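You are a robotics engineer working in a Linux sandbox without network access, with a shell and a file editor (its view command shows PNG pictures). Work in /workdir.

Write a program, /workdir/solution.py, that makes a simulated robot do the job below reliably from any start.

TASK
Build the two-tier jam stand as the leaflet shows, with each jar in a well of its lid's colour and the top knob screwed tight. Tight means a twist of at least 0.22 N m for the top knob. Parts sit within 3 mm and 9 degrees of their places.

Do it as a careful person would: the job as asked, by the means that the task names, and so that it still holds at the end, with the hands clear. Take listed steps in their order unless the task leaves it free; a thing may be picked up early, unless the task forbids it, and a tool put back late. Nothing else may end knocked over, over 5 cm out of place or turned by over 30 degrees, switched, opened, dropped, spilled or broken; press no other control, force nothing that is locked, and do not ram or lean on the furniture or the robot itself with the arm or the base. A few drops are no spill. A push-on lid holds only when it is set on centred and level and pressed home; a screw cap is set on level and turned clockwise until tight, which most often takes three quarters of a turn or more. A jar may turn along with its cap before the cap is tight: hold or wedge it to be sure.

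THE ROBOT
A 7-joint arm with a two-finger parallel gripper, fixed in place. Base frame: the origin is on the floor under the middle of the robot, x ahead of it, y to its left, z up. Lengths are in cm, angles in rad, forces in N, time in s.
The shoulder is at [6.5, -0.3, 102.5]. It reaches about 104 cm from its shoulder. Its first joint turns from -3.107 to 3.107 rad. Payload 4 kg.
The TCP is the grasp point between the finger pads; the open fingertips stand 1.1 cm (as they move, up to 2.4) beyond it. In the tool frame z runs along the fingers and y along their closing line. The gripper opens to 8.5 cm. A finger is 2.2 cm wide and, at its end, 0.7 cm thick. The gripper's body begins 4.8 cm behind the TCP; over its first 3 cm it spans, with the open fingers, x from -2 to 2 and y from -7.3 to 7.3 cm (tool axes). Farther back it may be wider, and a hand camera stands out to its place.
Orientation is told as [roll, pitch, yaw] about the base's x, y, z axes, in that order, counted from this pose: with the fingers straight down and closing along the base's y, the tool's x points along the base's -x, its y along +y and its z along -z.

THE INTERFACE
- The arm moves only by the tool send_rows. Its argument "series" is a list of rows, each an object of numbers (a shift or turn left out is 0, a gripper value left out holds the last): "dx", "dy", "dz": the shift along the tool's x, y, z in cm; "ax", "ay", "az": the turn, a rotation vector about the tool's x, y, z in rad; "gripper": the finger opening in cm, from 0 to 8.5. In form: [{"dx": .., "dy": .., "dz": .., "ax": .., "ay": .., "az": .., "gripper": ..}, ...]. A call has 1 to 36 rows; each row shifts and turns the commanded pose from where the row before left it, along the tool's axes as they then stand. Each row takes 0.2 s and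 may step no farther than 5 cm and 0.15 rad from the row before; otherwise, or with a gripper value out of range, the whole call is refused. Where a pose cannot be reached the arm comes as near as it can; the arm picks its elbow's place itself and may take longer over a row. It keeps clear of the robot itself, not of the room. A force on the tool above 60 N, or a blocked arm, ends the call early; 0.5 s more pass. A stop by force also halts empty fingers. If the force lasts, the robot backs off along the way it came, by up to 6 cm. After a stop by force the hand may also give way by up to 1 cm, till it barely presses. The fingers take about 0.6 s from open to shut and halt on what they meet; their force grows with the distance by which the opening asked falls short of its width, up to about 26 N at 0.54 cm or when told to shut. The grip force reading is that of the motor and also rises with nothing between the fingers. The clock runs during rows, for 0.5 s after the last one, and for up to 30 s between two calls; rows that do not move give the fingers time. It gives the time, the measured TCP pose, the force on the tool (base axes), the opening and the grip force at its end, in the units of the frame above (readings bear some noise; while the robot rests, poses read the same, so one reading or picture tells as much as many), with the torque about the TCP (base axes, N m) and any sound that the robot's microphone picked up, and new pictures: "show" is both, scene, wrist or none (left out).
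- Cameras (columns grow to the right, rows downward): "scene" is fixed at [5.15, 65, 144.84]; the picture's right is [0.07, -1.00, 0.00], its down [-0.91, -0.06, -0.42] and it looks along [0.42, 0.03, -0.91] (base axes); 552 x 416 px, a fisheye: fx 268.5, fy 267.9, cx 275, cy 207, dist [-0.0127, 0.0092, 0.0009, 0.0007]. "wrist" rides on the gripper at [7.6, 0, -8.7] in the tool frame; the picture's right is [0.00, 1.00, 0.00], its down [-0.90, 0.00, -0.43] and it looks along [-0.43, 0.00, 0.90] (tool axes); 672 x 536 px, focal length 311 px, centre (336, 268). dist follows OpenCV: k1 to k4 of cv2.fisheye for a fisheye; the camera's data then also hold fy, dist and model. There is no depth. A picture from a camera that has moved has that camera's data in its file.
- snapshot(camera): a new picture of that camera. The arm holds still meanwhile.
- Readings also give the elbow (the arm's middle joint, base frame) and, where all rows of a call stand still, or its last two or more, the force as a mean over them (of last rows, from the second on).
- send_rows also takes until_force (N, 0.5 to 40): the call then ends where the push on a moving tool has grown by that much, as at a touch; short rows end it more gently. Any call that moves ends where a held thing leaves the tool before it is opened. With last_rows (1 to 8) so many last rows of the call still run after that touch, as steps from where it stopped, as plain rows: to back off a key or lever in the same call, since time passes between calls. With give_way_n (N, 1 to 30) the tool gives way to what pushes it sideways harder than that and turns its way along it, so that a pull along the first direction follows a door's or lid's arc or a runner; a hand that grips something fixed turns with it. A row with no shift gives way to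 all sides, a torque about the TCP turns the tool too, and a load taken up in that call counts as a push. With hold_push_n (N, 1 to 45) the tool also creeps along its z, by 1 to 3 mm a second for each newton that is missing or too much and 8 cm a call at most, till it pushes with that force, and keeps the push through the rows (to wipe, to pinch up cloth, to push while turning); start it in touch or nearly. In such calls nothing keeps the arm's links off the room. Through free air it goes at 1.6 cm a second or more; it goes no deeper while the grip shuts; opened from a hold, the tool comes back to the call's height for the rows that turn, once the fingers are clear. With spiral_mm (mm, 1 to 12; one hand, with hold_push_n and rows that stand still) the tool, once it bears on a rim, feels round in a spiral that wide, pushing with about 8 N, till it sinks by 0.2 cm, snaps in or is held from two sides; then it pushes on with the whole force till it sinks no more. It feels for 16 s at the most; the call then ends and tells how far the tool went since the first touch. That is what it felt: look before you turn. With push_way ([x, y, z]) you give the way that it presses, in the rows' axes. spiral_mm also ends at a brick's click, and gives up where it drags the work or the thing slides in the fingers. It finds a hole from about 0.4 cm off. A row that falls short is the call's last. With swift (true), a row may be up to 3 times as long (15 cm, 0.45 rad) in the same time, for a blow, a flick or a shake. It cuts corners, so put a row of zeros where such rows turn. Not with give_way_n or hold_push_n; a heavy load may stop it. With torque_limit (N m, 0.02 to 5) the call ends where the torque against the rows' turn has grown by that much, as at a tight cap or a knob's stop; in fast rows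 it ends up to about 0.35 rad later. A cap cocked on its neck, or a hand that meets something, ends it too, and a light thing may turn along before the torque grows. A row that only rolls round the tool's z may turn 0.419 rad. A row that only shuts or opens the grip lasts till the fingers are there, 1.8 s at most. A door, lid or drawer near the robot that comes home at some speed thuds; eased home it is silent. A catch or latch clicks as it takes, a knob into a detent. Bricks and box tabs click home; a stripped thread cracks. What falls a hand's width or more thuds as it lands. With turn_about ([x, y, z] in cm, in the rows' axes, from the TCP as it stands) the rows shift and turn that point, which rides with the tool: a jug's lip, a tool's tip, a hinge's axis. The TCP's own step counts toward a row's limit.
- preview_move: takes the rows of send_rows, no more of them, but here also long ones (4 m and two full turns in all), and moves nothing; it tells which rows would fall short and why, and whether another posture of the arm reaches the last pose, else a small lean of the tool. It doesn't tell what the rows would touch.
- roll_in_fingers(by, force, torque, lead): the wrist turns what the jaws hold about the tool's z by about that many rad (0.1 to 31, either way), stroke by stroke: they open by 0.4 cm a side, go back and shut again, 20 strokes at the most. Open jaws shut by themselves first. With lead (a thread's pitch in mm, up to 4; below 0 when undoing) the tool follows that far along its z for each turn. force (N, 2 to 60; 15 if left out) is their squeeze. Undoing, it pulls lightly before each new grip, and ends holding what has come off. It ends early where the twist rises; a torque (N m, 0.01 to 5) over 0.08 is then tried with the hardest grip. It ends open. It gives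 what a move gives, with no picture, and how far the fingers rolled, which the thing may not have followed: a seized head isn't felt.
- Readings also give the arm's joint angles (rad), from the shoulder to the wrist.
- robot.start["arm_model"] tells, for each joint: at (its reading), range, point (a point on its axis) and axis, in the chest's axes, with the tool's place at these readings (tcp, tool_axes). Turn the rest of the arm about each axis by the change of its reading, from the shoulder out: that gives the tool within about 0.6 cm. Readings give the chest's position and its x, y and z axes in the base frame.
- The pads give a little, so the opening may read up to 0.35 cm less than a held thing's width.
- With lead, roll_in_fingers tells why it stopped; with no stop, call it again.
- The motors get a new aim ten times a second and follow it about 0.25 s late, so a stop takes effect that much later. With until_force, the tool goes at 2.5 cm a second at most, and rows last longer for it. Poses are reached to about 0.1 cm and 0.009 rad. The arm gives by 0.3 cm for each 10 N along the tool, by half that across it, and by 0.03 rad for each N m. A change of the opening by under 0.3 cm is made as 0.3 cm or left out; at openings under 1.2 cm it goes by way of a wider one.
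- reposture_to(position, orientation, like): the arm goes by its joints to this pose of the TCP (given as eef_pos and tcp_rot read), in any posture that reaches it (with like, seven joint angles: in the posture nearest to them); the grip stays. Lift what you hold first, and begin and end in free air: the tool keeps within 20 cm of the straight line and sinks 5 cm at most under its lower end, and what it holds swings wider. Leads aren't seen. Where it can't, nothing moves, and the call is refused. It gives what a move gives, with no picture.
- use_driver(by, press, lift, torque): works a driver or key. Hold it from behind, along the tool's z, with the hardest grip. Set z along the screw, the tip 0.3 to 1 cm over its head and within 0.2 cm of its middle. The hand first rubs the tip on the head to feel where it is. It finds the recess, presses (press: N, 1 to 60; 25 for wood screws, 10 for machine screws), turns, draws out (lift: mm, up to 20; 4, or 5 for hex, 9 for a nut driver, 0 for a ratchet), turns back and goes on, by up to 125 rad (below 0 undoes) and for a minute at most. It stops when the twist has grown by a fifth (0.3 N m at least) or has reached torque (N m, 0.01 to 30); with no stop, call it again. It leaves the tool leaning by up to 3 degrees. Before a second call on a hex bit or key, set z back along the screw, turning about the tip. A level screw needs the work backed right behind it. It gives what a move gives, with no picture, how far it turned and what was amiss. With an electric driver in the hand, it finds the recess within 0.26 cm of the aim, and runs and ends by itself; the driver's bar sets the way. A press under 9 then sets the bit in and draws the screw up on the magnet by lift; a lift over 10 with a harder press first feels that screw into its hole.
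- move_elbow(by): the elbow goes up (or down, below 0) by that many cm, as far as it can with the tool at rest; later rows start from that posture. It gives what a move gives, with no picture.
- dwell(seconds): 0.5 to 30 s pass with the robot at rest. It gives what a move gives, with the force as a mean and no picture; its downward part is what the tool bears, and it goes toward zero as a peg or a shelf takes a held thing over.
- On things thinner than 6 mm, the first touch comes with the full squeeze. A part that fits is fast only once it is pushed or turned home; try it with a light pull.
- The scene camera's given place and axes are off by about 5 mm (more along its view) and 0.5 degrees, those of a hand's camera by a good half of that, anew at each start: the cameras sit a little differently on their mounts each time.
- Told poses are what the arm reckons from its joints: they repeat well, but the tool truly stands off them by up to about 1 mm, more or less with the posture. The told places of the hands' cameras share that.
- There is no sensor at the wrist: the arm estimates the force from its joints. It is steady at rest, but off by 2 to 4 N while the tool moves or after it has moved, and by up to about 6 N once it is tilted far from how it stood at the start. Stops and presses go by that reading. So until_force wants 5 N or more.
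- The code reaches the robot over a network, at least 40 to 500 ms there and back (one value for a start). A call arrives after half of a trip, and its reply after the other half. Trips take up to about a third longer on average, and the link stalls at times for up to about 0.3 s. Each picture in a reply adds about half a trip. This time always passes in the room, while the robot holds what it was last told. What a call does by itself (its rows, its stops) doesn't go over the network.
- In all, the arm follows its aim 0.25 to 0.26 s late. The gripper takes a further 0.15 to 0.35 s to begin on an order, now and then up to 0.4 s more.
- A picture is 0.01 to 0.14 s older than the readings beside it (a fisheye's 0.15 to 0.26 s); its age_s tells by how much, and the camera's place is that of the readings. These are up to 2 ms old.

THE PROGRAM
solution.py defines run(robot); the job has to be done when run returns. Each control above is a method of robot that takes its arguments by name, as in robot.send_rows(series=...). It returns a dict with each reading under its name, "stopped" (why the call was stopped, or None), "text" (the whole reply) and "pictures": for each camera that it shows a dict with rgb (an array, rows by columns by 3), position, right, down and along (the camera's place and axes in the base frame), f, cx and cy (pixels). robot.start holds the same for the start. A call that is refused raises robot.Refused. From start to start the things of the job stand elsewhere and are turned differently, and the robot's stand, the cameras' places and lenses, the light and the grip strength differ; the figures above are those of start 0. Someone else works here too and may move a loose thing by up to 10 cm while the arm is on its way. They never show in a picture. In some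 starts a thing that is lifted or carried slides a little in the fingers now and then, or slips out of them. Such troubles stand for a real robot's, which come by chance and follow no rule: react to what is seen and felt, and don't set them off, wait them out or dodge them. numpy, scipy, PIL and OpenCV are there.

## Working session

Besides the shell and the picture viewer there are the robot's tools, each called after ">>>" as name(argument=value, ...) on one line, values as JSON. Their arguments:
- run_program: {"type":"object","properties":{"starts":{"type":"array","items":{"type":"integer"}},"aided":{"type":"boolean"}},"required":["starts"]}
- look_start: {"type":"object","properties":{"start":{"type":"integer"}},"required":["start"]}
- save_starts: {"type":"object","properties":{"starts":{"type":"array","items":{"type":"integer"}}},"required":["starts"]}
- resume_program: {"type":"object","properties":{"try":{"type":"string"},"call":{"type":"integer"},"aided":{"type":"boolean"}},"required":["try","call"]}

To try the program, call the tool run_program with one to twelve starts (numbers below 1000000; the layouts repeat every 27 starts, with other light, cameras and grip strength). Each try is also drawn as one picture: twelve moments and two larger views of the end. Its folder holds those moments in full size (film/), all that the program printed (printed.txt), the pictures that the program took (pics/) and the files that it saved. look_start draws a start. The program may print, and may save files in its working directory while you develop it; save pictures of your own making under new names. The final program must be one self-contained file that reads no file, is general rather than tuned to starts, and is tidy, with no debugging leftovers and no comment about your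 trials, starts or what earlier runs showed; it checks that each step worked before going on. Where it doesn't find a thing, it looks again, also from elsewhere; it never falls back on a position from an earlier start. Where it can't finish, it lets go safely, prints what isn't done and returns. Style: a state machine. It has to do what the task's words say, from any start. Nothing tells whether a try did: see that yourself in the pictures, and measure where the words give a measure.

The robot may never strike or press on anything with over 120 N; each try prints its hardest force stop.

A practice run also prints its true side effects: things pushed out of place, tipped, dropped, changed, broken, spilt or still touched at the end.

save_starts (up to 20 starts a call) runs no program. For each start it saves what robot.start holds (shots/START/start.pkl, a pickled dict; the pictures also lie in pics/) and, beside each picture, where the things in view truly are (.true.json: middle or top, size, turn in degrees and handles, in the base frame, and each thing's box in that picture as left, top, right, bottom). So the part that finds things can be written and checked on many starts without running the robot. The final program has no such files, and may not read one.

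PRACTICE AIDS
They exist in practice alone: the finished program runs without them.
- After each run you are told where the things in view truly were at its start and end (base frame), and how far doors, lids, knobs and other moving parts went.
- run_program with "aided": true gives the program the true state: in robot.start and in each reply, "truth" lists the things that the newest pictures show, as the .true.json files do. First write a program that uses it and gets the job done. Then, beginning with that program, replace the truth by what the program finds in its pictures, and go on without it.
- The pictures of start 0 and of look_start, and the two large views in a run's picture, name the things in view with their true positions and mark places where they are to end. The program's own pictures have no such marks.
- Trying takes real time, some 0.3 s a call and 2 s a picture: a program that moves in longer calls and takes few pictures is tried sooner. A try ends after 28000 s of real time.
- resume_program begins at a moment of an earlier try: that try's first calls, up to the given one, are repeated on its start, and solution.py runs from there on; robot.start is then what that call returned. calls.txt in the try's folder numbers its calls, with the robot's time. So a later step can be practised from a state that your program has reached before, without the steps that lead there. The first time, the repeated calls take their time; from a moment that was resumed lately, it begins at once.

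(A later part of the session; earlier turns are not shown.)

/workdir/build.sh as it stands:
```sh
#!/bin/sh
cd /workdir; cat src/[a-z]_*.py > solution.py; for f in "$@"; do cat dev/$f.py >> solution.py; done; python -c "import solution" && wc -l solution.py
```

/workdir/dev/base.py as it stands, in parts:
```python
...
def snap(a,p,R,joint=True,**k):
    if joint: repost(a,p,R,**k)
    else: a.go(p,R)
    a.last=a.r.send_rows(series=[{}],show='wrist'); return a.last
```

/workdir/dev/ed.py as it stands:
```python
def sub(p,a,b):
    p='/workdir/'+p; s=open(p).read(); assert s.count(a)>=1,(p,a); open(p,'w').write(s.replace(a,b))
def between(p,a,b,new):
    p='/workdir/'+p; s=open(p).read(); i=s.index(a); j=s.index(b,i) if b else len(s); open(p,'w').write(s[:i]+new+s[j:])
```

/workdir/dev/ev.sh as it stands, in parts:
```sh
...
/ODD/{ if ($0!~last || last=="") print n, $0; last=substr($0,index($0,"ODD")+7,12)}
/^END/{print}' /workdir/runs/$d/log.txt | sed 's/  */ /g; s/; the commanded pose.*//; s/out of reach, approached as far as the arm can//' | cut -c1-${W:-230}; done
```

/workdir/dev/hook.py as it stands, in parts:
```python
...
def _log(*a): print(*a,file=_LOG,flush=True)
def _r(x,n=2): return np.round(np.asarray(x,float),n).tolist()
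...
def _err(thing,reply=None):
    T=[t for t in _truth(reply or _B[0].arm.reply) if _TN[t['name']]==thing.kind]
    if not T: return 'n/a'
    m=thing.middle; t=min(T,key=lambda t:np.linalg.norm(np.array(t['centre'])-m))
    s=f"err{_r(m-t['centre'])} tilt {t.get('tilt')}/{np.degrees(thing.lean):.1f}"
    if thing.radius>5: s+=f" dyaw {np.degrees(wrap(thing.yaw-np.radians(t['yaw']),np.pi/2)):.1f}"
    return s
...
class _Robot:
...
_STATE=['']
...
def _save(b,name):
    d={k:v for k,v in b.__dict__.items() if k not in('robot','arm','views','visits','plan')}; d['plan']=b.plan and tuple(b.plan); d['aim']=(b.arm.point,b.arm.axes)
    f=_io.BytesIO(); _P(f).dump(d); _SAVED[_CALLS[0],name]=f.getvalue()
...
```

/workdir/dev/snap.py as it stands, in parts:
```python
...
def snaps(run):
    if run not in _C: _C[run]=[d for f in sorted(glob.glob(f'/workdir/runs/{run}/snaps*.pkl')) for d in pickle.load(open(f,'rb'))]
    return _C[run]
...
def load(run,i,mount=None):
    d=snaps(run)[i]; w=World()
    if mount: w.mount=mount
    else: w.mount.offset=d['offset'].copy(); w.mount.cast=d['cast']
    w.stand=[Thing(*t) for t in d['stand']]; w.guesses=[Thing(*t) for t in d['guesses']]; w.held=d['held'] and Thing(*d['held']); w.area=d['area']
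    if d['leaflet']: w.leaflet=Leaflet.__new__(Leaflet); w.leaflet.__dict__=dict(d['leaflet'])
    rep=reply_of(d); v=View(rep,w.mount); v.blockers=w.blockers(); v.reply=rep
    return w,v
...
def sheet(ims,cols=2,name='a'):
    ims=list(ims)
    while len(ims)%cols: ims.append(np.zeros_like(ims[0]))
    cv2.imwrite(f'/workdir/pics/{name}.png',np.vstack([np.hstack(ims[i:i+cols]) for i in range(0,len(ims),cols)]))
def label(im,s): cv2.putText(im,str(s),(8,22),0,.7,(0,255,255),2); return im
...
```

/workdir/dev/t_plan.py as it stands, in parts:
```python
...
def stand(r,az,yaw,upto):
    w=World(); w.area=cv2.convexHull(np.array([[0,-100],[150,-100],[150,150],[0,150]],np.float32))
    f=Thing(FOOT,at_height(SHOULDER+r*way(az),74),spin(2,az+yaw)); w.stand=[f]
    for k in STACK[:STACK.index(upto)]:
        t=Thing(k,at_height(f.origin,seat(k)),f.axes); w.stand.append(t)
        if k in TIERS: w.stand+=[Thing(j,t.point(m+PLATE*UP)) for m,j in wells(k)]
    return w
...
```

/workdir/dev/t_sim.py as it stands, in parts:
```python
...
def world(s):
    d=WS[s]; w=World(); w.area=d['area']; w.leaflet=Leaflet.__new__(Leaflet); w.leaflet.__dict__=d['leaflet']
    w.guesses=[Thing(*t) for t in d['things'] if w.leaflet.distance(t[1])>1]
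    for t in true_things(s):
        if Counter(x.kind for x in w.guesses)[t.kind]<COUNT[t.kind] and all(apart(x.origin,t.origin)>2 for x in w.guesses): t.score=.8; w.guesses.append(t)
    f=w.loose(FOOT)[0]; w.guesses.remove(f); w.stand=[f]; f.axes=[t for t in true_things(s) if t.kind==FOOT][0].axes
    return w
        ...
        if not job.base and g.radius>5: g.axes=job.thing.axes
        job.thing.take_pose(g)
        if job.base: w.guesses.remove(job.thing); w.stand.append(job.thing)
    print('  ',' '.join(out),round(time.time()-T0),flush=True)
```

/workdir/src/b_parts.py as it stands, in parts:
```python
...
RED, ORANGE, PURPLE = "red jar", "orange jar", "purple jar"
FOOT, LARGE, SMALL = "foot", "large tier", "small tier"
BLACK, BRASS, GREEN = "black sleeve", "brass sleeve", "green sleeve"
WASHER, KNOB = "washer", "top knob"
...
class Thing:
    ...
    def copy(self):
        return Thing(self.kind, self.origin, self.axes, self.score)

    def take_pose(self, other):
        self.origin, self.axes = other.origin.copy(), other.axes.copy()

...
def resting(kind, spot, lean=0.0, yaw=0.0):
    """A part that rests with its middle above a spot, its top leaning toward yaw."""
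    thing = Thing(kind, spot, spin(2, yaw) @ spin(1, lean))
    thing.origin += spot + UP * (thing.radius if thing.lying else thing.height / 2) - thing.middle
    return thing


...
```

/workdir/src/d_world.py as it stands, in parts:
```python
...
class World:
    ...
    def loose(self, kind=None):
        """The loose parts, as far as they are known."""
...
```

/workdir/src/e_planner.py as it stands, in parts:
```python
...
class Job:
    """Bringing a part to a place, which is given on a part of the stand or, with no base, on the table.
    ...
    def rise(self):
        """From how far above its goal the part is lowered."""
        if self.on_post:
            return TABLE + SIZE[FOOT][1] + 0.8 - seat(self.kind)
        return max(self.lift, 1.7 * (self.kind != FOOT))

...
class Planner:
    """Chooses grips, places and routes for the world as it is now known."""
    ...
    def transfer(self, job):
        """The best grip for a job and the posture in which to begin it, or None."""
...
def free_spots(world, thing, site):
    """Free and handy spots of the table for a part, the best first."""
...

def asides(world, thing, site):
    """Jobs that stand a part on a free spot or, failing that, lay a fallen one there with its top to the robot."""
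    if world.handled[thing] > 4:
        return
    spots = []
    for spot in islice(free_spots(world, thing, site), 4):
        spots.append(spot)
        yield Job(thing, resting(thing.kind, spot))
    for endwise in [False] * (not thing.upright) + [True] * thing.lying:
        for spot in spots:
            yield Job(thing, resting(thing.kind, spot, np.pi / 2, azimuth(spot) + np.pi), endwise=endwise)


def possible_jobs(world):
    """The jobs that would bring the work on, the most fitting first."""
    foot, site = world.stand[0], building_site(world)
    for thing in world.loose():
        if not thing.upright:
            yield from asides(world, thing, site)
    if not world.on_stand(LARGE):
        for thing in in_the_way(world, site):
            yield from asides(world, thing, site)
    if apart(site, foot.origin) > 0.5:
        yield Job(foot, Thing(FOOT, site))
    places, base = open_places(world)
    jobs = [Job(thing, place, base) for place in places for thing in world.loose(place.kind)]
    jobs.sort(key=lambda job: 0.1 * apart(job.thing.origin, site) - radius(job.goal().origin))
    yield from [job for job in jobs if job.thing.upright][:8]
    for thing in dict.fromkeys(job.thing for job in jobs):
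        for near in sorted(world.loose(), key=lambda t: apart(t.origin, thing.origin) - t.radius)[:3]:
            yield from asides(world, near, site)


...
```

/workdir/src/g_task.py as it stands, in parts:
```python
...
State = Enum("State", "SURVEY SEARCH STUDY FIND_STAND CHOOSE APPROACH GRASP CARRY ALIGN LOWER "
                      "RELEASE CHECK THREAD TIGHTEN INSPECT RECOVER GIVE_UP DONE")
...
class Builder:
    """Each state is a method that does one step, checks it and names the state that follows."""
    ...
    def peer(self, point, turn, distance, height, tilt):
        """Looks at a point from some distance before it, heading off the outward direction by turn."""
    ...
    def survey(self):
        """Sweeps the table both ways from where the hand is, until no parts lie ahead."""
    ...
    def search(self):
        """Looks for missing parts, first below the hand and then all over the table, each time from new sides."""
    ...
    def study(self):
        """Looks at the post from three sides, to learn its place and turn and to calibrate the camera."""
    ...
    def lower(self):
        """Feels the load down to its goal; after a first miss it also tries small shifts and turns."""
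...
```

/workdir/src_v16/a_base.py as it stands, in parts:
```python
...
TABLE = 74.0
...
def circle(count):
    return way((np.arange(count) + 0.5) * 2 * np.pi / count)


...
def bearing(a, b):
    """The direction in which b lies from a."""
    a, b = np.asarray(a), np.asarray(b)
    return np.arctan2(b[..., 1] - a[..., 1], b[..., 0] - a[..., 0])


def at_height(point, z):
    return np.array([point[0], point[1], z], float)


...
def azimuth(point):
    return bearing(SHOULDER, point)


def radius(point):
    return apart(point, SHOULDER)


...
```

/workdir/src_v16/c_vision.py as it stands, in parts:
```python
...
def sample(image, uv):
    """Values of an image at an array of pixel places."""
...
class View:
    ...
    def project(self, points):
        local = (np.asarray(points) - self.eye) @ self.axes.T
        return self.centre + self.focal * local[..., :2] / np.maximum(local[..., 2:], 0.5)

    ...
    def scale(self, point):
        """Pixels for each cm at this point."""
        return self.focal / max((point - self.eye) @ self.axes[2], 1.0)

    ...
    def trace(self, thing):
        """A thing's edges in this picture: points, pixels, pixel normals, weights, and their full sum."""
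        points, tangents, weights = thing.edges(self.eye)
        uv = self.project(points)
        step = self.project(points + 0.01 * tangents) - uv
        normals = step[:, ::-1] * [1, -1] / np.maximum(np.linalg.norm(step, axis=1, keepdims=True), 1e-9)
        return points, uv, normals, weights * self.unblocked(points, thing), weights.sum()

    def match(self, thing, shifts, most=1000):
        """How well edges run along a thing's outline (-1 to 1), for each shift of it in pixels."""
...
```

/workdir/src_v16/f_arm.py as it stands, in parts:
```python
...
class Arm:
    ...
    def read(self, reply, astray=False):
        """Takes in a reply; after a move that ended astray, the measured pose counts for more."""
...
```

```bash
cd /workdir && python - <<'E'
exec(open('/workdir/dev/ed.py').read())
P='src/e_planner.py'
between(P,'def asides(world','def possible_jobs','''def asides(world, thing, site):
    """Jobs that stand a part on a free spot or else lay a fallen one there so that it can be stood up."""
    if world.handled[thing] > 4:
        return
    spots, planner = [], Planner(world, thing)
    for spot in islice(free_spots(world, thing, site), 4):
        spots.append(spot)
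        yield Job(thing, resting(thing.kind, spot))
    for spot in spots * (not thing.upright):
        for turn in (2.3, -2.3, 1.5, -1.5):
            laid = resting(thing.kind, spot, np.pi / 2, azimuth(spot) + turn)
            if planner.transfer(Job(laid, resting(thing.kind, spot))):
                yield from (Job(thing, laid, endwise=endwise) for endwise in sorted({False, thing.lying}))


''')
sub('dev/t_sim.py',"        job.thing.take_pose(g)","        job.thing.take_pose(g); w.handled[job.thing]+=1")
sub('dev/t_sim.py',"    print('  ',' '.join(out)","    print('  ',' '.join(o for o in out if o[0] in '*S' or 'FALL' not in os.environ)")
E
./build.sh hook && (FALL=0.3 timeout 550 python dev/t_sim.py 10 2 4 13 7 1 > /tmp/a.txt & FALL=0.3 timeout 550 python dev/t_sim.py 15 19 12 20 21 25; wait; cat /tmp/a.txt)
```

```text
2281 solution.py
15 foot r 64 missing {}
   *pur[1>1](r75 h1.1 t0.60 0s) *pur[1>0](r58 h2.3 t-0.52 0s) *bra[1>0](r36 h-1.9 t-0.52 0s) *red[1>0](r39 h-0.9 t-0.52 1s) *pur(r69 h0.0 t0.30 0s) *top(r50 h0.0 t0.30 0s) 10
19 foot r 54 missing {'top knob': 1}
   *gre(r58 h0.0 t0.15 1s) *red(r53 h0.0 t0.30 1s) *red(r68 h-0.3 t0.30 2s) *red[2>1](r61 h-2.1 t-0.52 1s) *red[1>0](r55 h-1.5 t-0.52 0s) STUCK top knob[] 19
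12 foot r 65 missing {'top knob': 1}
   *red[1>1](r61 h-2.2 t-0.15 1s) *red[1>0](r50 h2.3 t-0.52 0s) *red[1>0](r55 h0.8 t-0.52 1s) *ora[1>0](r54 h-0.6 t-0.52 1s) *ora[1>1](r45 h0.3 t0.30 1s) *ora[1>0](r54 h-0.9 t1.05 0s) *ora[1>1](r69 h0.0 t0.15 0s) *ora[1>0](r59 h2.3 t-0.52 0s) *bla[1>1](r77 h0.2 t0.45 0s) *bla[1>0](r66 h1.5 t-0.52 0s) *pur[1>1](r33 h0.7 t-0.15 1s) *pur[1>0](r54 h-0.9 t1.05 0s) *bra(r49 h0.0 t0.15 0s) *foo(r65 h-0.6 t0.93 1s) *top(r72 h0.3 t0.15 2s) 15
20 foot r 54 missing {}
   *red[1>1](r64 h0.0 t0.30 1s) *red[1>0](r62 h-2.3 t-0.52 0s) *ora[1>1](r61 h0.4 t0.15 1s) *ora[1>0](r64 h2.3 t-0.52 1s) *ora[1>0](r44 h-1.5 t-0.52 1s) *pur[2>1](r72 h1.1 t1.05 1s) *pur[1>0](r47 h-0.9 t1.05 0s) *bra[1>0](r58 h1.1 t-0.52 2s) *ora[1>1](r72 h0.5 t0.30 1s) *ora[1>0](r47 h-0.9 t1.05 0s) *gre[1>1](r52 h0.3 t0.30 1s) *gre[1>0](r51 h-0.9 t1.05 1s) *top[1>0](r39 h-0.5 t-0.52 1s) 18
21 foot r 62 missing {'green sleeve': 1}
   *pur[1>1](r54 h-0.2 t0.30 0s) *pur[1>0](r58 h2.3 t-0.52 0s) *ora[1>1](r48 h0.1 t0.00 0s) *ora[1>0](r57 h2.3 t-0.52 0s) *ora[1>1](r39 h-0.2 t-0.15 1s) *ora[1>0](r63 h2.3 t-0.52 0s) *ora[1>0](r42 h0.9 t1.05 1s) *ora[2>1](r74 h0.8 t1.05 0s) *ora[1>0](r66 h1.5 t-0.52 0s) *pur[1>0](r45 h-1.1 t1.05 0s) *foo(r62 h0.6 t0.93 1s) STUCK green sleeve[] 9
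25 foot r 46 missing {}
   *red[2>1](r61 h-0.8 t1.05 1s) *red[1>0](r63 h1.5 t-0.52 1s) *ora[2>1](r29 h-1.9 t1.05 1s) *ora[1>0](r49 h-1.7 t1.05 0s) *pur[1>1](r70 h-0.3 t0.15 3s) *pur[1>0](r67 h2.3 t-0.52 3s) *red[1>0](r41 h-1.3 t1.05 4s) *pur[2>1](r55 h-1.6 t-0.52 3s) *pur[1>0](r44 h-2.3 t-0.52 0s) *pur[1>1](r37 h-0.0 t0.00 1s) *pur[1>0](r49 h-0.9 t1.05 1s) *bra[1>1](r32 h0.7 t0.00 1s) *bra[1>0](r52 h2.3 t-0.52 0s) *gre(r58 h0.0 t0.30 0s) 30
10 foot r 46 missing {}
   *red[1>1](r61 h0.5 t0.30 0s) *red[1>0](r61 h-0.9 t1.05 0s) *ora[1>0](r51 h1.7 t1.05 0s) *ora[1>0](r42 h0.3 t-0.52 0s) *ora[1>1](r37 h-1.9 t0.00 1s) *ora[1>0](r66 h2.3 t-0.52 0s) *top(r57 h-0.3 t0.15 0s) *pur(r42 h-0.5 t0.15 0s) 14
2 foot r 66 missing {}
   *red[1>1](r51 h1.4 t-0.15 1s) *red[1>0](r54 h2.3 t-0.52 0s) *ora[1>0](r65 h1.6 t1.05 0s) *red[2>1](r46 h1.6 t1.05 1s) *red[1>0](r50 h2.3 t-0.52 0s) *ora[1>1](r49 h0.3 t0.30 1s) *ora[1>0](r67 h2.3 t-0.52 0s) *pur[1>1](r47 h-0.2 t0.15 1s) *pur[1>0](r47 h2.3 t-0.52 0s) *pur(r49 h-0.0 t0.15 0s) *foo(r66 h-0.2 t0.93 1s) 13
4 foot r 67 missing {}
   *red[1>0](r55 h2.3 t-0.52 1s) *pur[1>1](r76 h-0.1 t0.15 1s) *pur[1>0](r64 h2.3 t-0.52 0s) *pur[1>1](r49 h0.4 t0.30 1s) *pur[1>0](r45 h2.3 t-0.52 1s) *red(r54 h-0.0 t0.15 0s) *foo(r67 h-0.1 t0.93 1s) 10
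13 foot r 65 missing {}
   *red[1>1](r77 h-0.7 t0.45 2s) *red[1>0](r54 h-0.9 t1.05 1s) *pur[1>0](r49 h-0.1 t-0.52 1s) *ora[1>1](r73 h0.0 t0.15 1s) *ora[1>0](r60 h2.3 t-0.52 1s) *pur[1>0](r47 h-0.6 t-0.52 1s) *top(r54 h0.3 t0.30 1s) *foo(r65 h-0.2 t0.93 1s) *pur[2>1](r75 h-2.1 t-0.52 3s) *pur[1>0](r62 h-1.5 t-0.52 0s) 21
7 foot r 72 missing {}
   *red[1>0](r55 h-1.1 t-0.52 1s) *pur[1>1](r67 h1.8 t0.00 0s) *pur[1>0](r72 h2.3 t-0.52 0s) *pur[1>0](r54 h2.0 t-0.52 0s) *bra[1>1](r57 h0.3 t0.30 1s) *bra[1>0](r55 h-0.9 t1.05 0s) *red(r58 h-0.3 t0.30 0s) *foo(r72 h0.3 t0.93 1s) 13
1 foot r 54 missing {}
   *pur[1>0](r59 h1.2 t-0.52 0s) *ora[1>1](r58 h0.1 t0.15 1s) *ora[1>0](r65 h-2.3 t-0.52 0s) *pur[1>0](r45 h0.5 t-0.52 1s) *red[1>0](r37 h1.1 t-0.52 0s) 15
```

```bash
cd /workdir && cat > dev/exp.py <<'E'

_rate=rate
def rate(v,t,r): return _rate(v,t,r) if t.upright else 0.9
def run(robot):
    b=_B[0]=Builder(_Robot(robot)); arm,w=b.arm,b.world; rng=np.random.default_rng(int(robot.start['eef_pos'][0]*10))
    def move(t,lean):
        w.handled[t]=0
        for spot in islice(free_spots(w,t,w.stand[0].origin),4):
            for k in range(4):
                b.job=Job(t,resting(t.kind,spot,lean,rng.random()*6.28)); b.plan=Planner(w,t).transfer(b.job)
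                if b.plan:
                    s=State.APPROACH
                    while s not in (State.CHOOSE,State.RECOVER,State.FIND_STAND): s=getattr(b,s.name.lower())()
                    _log('LAID',t.kind,lean,_r(t.middle),_r(t.axes[:,2]),_err(t)); _STATE[0]='laid'
                    for turn,d,h,tl in((-.9,6,88,.6),(.9,8,88,.75)): b.peer(at_height(t.middle,TABLE),turn,d,h,tl)
                    return True
    try:
        b.survey(); w.stand=w.loose(FOOT); b.study()
        for kind,n in ((KNOB,2),(BRASS,1),(GREEN,1),(BLACK,1),(RED,2),(ORANGE,2),(PURPLE,2)):
          try:
            for t in sorted(w.loose(kind),key=lambda t:abs(radius(t.origin)-55)):
                if move(t,np.pi/2):
                    b.peer(at_height(t.middle,TABLE),0,6,100,.6)
                    if n>1 and t.lying: move(t,np.pi)
                    break
          except Halted as e:
            _log('HALT',e); print('HALT',e)
            if b.load: return
            b.rise()
        b.visits[State.SEARCH]=1; w.missing=lambda:Counter([KNOB]); b.search()
    finally:
        [_pk.dump(_SNAP[i:i+20],open(f'snaps{i//20:03}.pkl','wb')) for i in range(0,len(_SNAP),20)]; w.__dict__.pop('missing',0); _save(b,'choose'); _pk.dump(_SAVED,open('states.pkl','wb')); print(_CALLS)
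E
./build.sh hook exp
```

```text
2313 solution.py
```

>>> run_program(starts=[2,0], aided=true)

```text
start 2: the program crashed; ended at 827 s after 269 calls; force stops 0; side effects: none; picture: runs/024_start2/film.png
truly, at the start (base frame, cm): jam stand foot middle [64.9, 28.3, 84.3], turned 14.0 degrees; large tier middle [64.4, 65.9, 75.4], turned 89.0 degrees; small tier middle [63.9, 3.4, 75.4], turned -106.0 degrees; strawberry jam jar middle [38.5, -9.2, 76.1], turned 71.0 degrees; marmalade jar middle [69.4, -11.0, 76.1], turned 52.0 degrees; strawberry jam jar middle [48.3, 27.7, 76.1], turned -1.0 degrees; marmalade jar middle [48.9, 4.1, 76.1], turned 81.0 degrees; strawberry jam jar middle [44.9, -23.7, 76.1], turned 135.0 degrees; marmalade jar middle [43.1, 21.1, 76.1], turned 37.0 degrees; strawberry jam jar middle [41.0, 3.1, 76.1], turned -24.0 degrees; marmalade jar middle [40.8, 31.7, 76.1], turned -15.0 degrees; grape jelly jar middle [50.2, 21.3, 76.1], turned 175.0 degrees; grape jelly jar middle [47.9, -9.4, 76.1], turned -159.0 degrees; grape jelly jar middle [49.6, 11.7, 76.1], turned -172.0 degrees; grape jelly jar middle [52.8, -21.8, 76.1], turned -131.0 degrees; short black sleeve middle [46.7, 48.2, 75.0], turned -150.0 degrees
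truly, at the end (base frame, cm): jam stand foot middle [64.9, 28.3, 84.3], turned 14.0 degrees; large tier middle [64.4, 65.9, 75.4], turned 89.0 degrees; small tier middle [63.9, 3.4, 75.4], turned -106.0 degrees; strawberry jam jar middle [38.5, -9.2, 76.1], turned 71.0 degrees; marmalade jar middle [69.4, -11.0, 76.1], turned 52.0 degrees; strawberry jam jar middle [52.0, 50.1, 76.1], turned -45.0 degrees; marmalade jar middle [48.9, 4.1, 76.1], turned 81.0 degrees; strawberry jam jar middle [44.9, -23.7, 76.1], turned 135.0 degrees; marmalade jar middle [43.1, 21.1, 76.1], turned 37.0 degrees; strawberry jam jar middle [41.0, 3.1, 76.1], turned -24.0 degrees; marmalade jar middle [46.1, 27.9, 76.1], turned 145.0 degrees; grape jelly jar middle [50.2, 21.3, 76.1], turned 175.0 degrees; grape jelly jar middle [47.9, -9.4, 76.1], turned -159.0 degrees; grape jelly jar middle [49.6, 11.7, 76.1], turned -172.0 degrees; grape jelly jar middle [54.1, -6.0, 76.1], turned -143.0 degrees; green sleeve middle [59.9, -10.0, 75.2], turned 121.0 degrees
[269]
Traceback (most recent call last):
  File "solution.py", line 2311, in run
    b.visits[State.SEARCH]=1; w.missing=lambda:Counter([KNOB]); b.search()
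                                                                ~~~~~~~~^^
  File "solution.py", line 2257, in g
    _save(b,name); _STATE[0]=name; t0=_tm.process_time()
    ~~~~~^^^^^^^^
  File "solution.py", line 2249, in _save
    f=_io.BytesIO(); _P(f).dump(d); _SAVED[_CALLS[0],name]=f.getvalue()
                     ~~~~~~~~~~^^^
AttributeError: Can't get local object 'run.<locals>.<lambda>'

start 0: the program crashed; ended at 1020 s after 341 calls; force stops 0; side effects: none; picture: runs/024_start0/film.png
truly, at the start (base frame, cm): jam stand foot middle [50.6, 45.5, 84.3], turned -46.0 degrees; large tier middle [34.6, 66.5, 75.4], turned -164.0 degrees; small tier middle [72.1, 40.8, 75.4], turned 41.0 degrees; strawberry jam jar middle [60.4, 10.1, 76.1], turned 100.0 degrees; marmalade jar middle [66.9, 3.2, 76.1], turned 111.0 degrees; strawberry jam jar middle [63.7, 29.5, 76.1], turned -18.0 degrees; marmalade jar middle [54.2, 14.5, 76.1], turned -13.0 degrees; strawberry jam jar middle [64.6, 55.0, 76.1], turned 44.0 degrees; marmalade jar middle [70.6, 23.4, 76.1], turned -33.0 degrees; strawberry jam jar middle [46.7, 30.5, 76.1], turned -21.0 degrees; marmalade jar middle [76.5, 16.7, 76.1], turned 21.0 degrees; grape jelly jar middle [50.8, 22.2, 76.1], turned -25.0 degrees; grape jelly jar middle [69.9, 12.8, 76.1], turned -69.0 degrees; grape jelly jar middle [77.2, 2.8, 76.1], turned -3.0 degrees; grape jelly jar middle [82.2, 29.6, 76.1], turned 81.0 degrees; short black sleeve middle [8.5, 58.0, 75.0], turned -19.0 degrees
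truly, at the end (base frame, cm): 
[339]
Traceback (most recent call last):
  File "solution.py", line 2311, in run
    b.visits[State.SEARCH]=1; w.missing=lambda:Counter([KNOB]); b.search()
                                                                ~~~~~~~~^^
  File "solution.py", line 2257, in g
    _save(b,name); _STATE[0]=name; t0=_tm.process_time()
    ~~~~~^^^^^^^^
  File "solution.py", line 2249, in _save
    f=_io.BytesIO(); _P(f).dump(d); _SAVED[_CALLS[0],name]=f.getvalue()
                     ~~~~~~~~~~^^^
AttributeError: Can't get local object 'run.<locals>.<lambda>'
```

```bash
cd /workdir; ls runs/024_start0 runs/024_start2 | tr '\n' ' '; for d in 024_start2 024_start0; do echo; echo == $d; awk '/^  pic/{p=$2} /LAID|HALT|out of reach|REFUSED|lowered|stopped| load /{print "[" p "]", $0}' runs/$d/log.txt | sed 's/  */ /g; s/; the commanded pose.*//' | cut -c1-190; done
```

```text
runs/024_start0: calls.txt film film.png log.txt pics printed.txt snaps000.pkl snaps001.pkl snaps002.pkl snaps003.pkl snaps004.pkl solution.py states.pkl  runs/024_start2: calls.txt film film.png log.txt pics printed.txt snaps000.pkl snaps001.pkl snaps002.pkl snaps003.pkl solution.py states.pkl 
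== 024_start2
[19] load n/a False sup 0.79 cov 0.60 slid 0.02
[19] lowered n/a above goal 0.12 [2.8, 0.0, 0.3]
[20] LAID top knob 1.5707963267948966 [58.0, -10.0, 75.63] [0.73, 0.69, 0.0] n/a
[26] load n/a True sup 0.47 cov 0.68 slid 1.69
[26] lowered n/a above goal 0.01 [2.2, 0.5, 0.2]
[27] LAID top knob 3.141592653589793 [54.0, -14.0, 75.8] [0.0, -0.0, -1.0] n/a
[32] load n/a False sup 0.78 cov 0.52 slid 0.02
[32] lowered n/a above goal 0.26 [0.3, -1.4, 4.1]
[33] LAID brass sleeve 1.5707963267948966 [48.0, 42.0, 75.23] [0.99, -0.16, 0.0] n/a
[39] load n/a False sup 0.76 cov 0.59 slid 0.04
[39] lowered n/a above goal 0.29 [-0.9, -0.5, 5.8]
[40] LAID green sleeve 1.5707963267948966 [60.0, -10.0, 75.23] [0.87, 0.5, 0.0] n/a
[46] load err[-0.0, -0.05, 0.08] tilt 90/90.2 False sup 0.61 cov 0.66 slid 0.02
[46] lowered err[0.02, -0.03, 0.03] tilt 90/89.7 above goal 0.19 [0.7, 0.1, 3.2]
[47] LAID black sleeve 1.5707963267948966 [46.0, 36.0, 75.23] [-0.41, 0.91, 0.0] err[0.2, 0.0, 0.03] tilt 90/90.0
[53] load err[-0.08, -0.08, 0.02] tilt 90/89.2 False sup 0.86 cov 0.65 slid 0.09
[53] lowered err[-0.12, -0.11, 0.02] tilt 91/90.1 above goal 0.05 [-0.4, -3.4, 1.5]
[54] LAID red jar 1.5707963267948966 [52.0, 50.0, 76.07] [-0.7, -0.71, 0.0] err[0.0, -0.1, -0.03] tilt 90/90.0
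[60] load err[0.03, 0.07, 0.1] tilt 90/90.2 False sup 0.92 cov 0.58 slid 0.05
[60] lowered err[0.05, 0.02, 0.11] tilt 90/90.2 above goal 0.15 [0.7, -0.5, 2.1]
[61] LAID orange jar 1.5707963267948966 [46.0, 28.0, 76.07] [0.58, 0.82, 0.0] err[-0.1, 0.1, -0.03] tilt 90/90.0
[67] load err[0.02, 0.01, 0.12] tilt 90/90.0 False sup 0.92 cov 0.56 slid 0.05
[67] lowered err[-0.02, -0.04, 0.12] tilt 90/90.0 above goal 0.15 [1.8, -1.7, 5.0]
[68] LAID purple jar 1.5707963267948966 [54.0, -6.0, 76.07] [0.6, -0.8, 0.0] err[-0.1, 0.0, -0.03] tilt 90/90.0

== 024_start0
[8] REFUSED reposture_to it found no way there; nothing moved
[12] REFUSED reposture_to it found no way there; nothing moved
[19] load n/a True sup 0.34 cov 0.80 slid 2.16
[19] lowered n/a above goal -0.02 [1.4, 0.6, 2.5]
[20] LAID top knob 1.5707963267948966 [26.0, 50.0, 75.63] [-0.92, -0.38, 0.0] n/a
[25] LAID top knob 3.141592653589793 [26.0, 50.0, 75.63] [-0.92, -0.38, 0.0] n/a
[30] load n/a False sup 0.81 cov 0.62 slid 0.06
[30] lowered n/a above goal 0.26 [3.6, -0.3, 8.4]
[31] LAID brass sleeve 1.5707963267948966 [20.0, 58.0, 75.23] [0.34, -0.94, 0.0] n/a
[37] load n/a False sup 0.63 cov 0.57 slid 0.02
[37] lowered n/a above goal 0.17 [2.3, -1.2, 4.7]
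[38] LAID green sleeve 1.5707963267948966 [14.0, 66.0, 75.23] [-0.9, -0.44, 0.0] n/a
[44] load err[-0.13, 0.03, -0.02] tilt 90/90.1 False sup 0.59 cov 0.67 slid 0.05
[44] lowered err[-0.13, 0.07, 0.06] tilt 90/90.1 above goal 0.13 [0.5, -1.0, 3.2]
[45] LAID black sleeve 1.5707963267948966 [12.0, 56.0, 75.23] [-0.94, 0.34, 0.0] err[0.0, 0.2, 0.03] tilt 90/90.0
[51] load err[-0.1, -0.01, 0.14] tilt 90/89.9 False sup 0.93 cov 0.56 slid 0.06
[51] lowered err[-0.09, -0.0, 0.13] tilt 90/90.0 above goal 0.16 [1.2, 0.7, 6.5]
[52] LAID red jar 1.5707963267948966 [62.0, 20.0, 76.07] [0.08, -1.0, 0.0] err[-0.3, -0.1, -0.03] tilt 90/90.0
[58] load err[-0.01, -0.08, -0.29] tilt 178/179.6 False sup 0.36 cov 0.70 slid 0.07
[58] lowered err[0.01, -0.12, -0.3] tilt 178/179.5 above goal 0.20 [0.6, -0.3, 7.7]
[59] LAID red jar 3.141592653589793 [34.0, 54.0, 76.1] [-0.0, -0.0, -1.0] err[-0.3, 0.0, 0.0] tilt 180/180.0
[64] load err[0.06, 0.17, 0.12] tilt 90/90.0 False sup 0.90 cov 0.56 slid 0.05
[64] lowered err[-0.02, 0.15, 0.1] tilt 90/90.0 above goal 0.13 [0.4, 0.5, 2.7]
[65] LAID orange jar 1.5707963267948966 [60.0, 20.0, 76.07] [0.42, 0.91, 0.0] err[0.1, 0.1, -0.03] tilt 90/90.0
[71] load err[-0.24, -0.85, -2.24] tilt 179/177.0 True sup 0.38 cov 0.94 slid 2.42
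[71] lowered err[-0.29, -0.99, -2.24] tilt 177/179.6 above goal 0.06 [1.4, 1.3, 2.9]
[72] LAID orange jar 3.141592653589793 [60.0, 20.0, 76.1] [-0.0, 0.0, -1.0] n/a
[77] load n/a False sup 0.95 cov 0.56 slid 0.09
[77] lowered n/a above goal 0.14 [1.0, 0.0, 7.5]
[78] LAID purple jar 1.5707963267948966 [54.0, 26.0, 76.07] [0.95, -0.31, 0.0] n/a
[84] load n/a False sup 0.36 cov 0.69 slid 0.11
[84] lowered n/a above goal 0.02 [0.2, 1.0, 2.3]
[85] LAID purple jar 3.141592653589793 [54.0, 26.0, 76.1] [0.0, -0.0, -1.0] n/a
```

```bash
cd /workdir && cat > dev/fallen.py <<'E'
exec(open('/workdir/dev/snap.py').read().split("if __name__")[0])
import re
def cases():
    out=[]
    for run in ('024_start2','024_start0'):
        S=snaps(run); p=0
        for l in open(f'/workdir/runs/{run}/log.txt'):
            if l.startswith('  pic'): p=int(l.split()[1])
            m=re.match(r'LAID (.*?) (\d\.\d+) (\[.*?\]) (\[.*?\])',l)
            if m:
                mid,ax=np.array(eval(m[3])),np.array(eval(m[4])); t=resting(m[1],at_height(mid,TABLE),np.arccos(ax[2]),bearing((0,0),ax))
                pics=[p]
                while pics[-1]+1<len(S) and S[pics[-1]+1]['state']=='laid': pics.append(pics[-1]+1)
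                out.append((run,t,pics))
    return out
def crop(v,things,at,half=4.0,size=220):
    c=v.project(at); r=half*v.scale(at); k=size/(2*r)
    M=np.array([[k,0,size/2-k*c[0]],[0,k,size/2-k*c[1]]]); im=cv2.warpAffine(((v.rgb/255)**.7*255).astype(np.uint8)[:,:,::-1].copy(),M,(size,size),flags=cv2.INTER_CUBIC)
    for t in things:
        _,uv,n,w,_=v.trace(t)
        for q,ok,ww in zip(uv,sample(v.clear,uv),w):
            if ww>0 and ok>.99: cv2.circle(im,tuple(int(round(x)) for x in (q-c)*k+size/2),1,(0,255,0) if ww>.55 else (255,128,0),-1)
    return im
if __name__=='__main__':
    ims=[]
    for run,t,pics in cases():
        if t.kind in eval(sys.argv[1]):
            for i in pics[:3]:
                w,v=load(run,i); ims.append(label(crop(v,[t]*int(sys.argv[2]),t.middle,size=240),f'{run[-1]}:{i}'))
    sheet(ims,6)
E
python dev/fallen.py "(KNOB,)+JARS" 0
```

```text
(no output)
```

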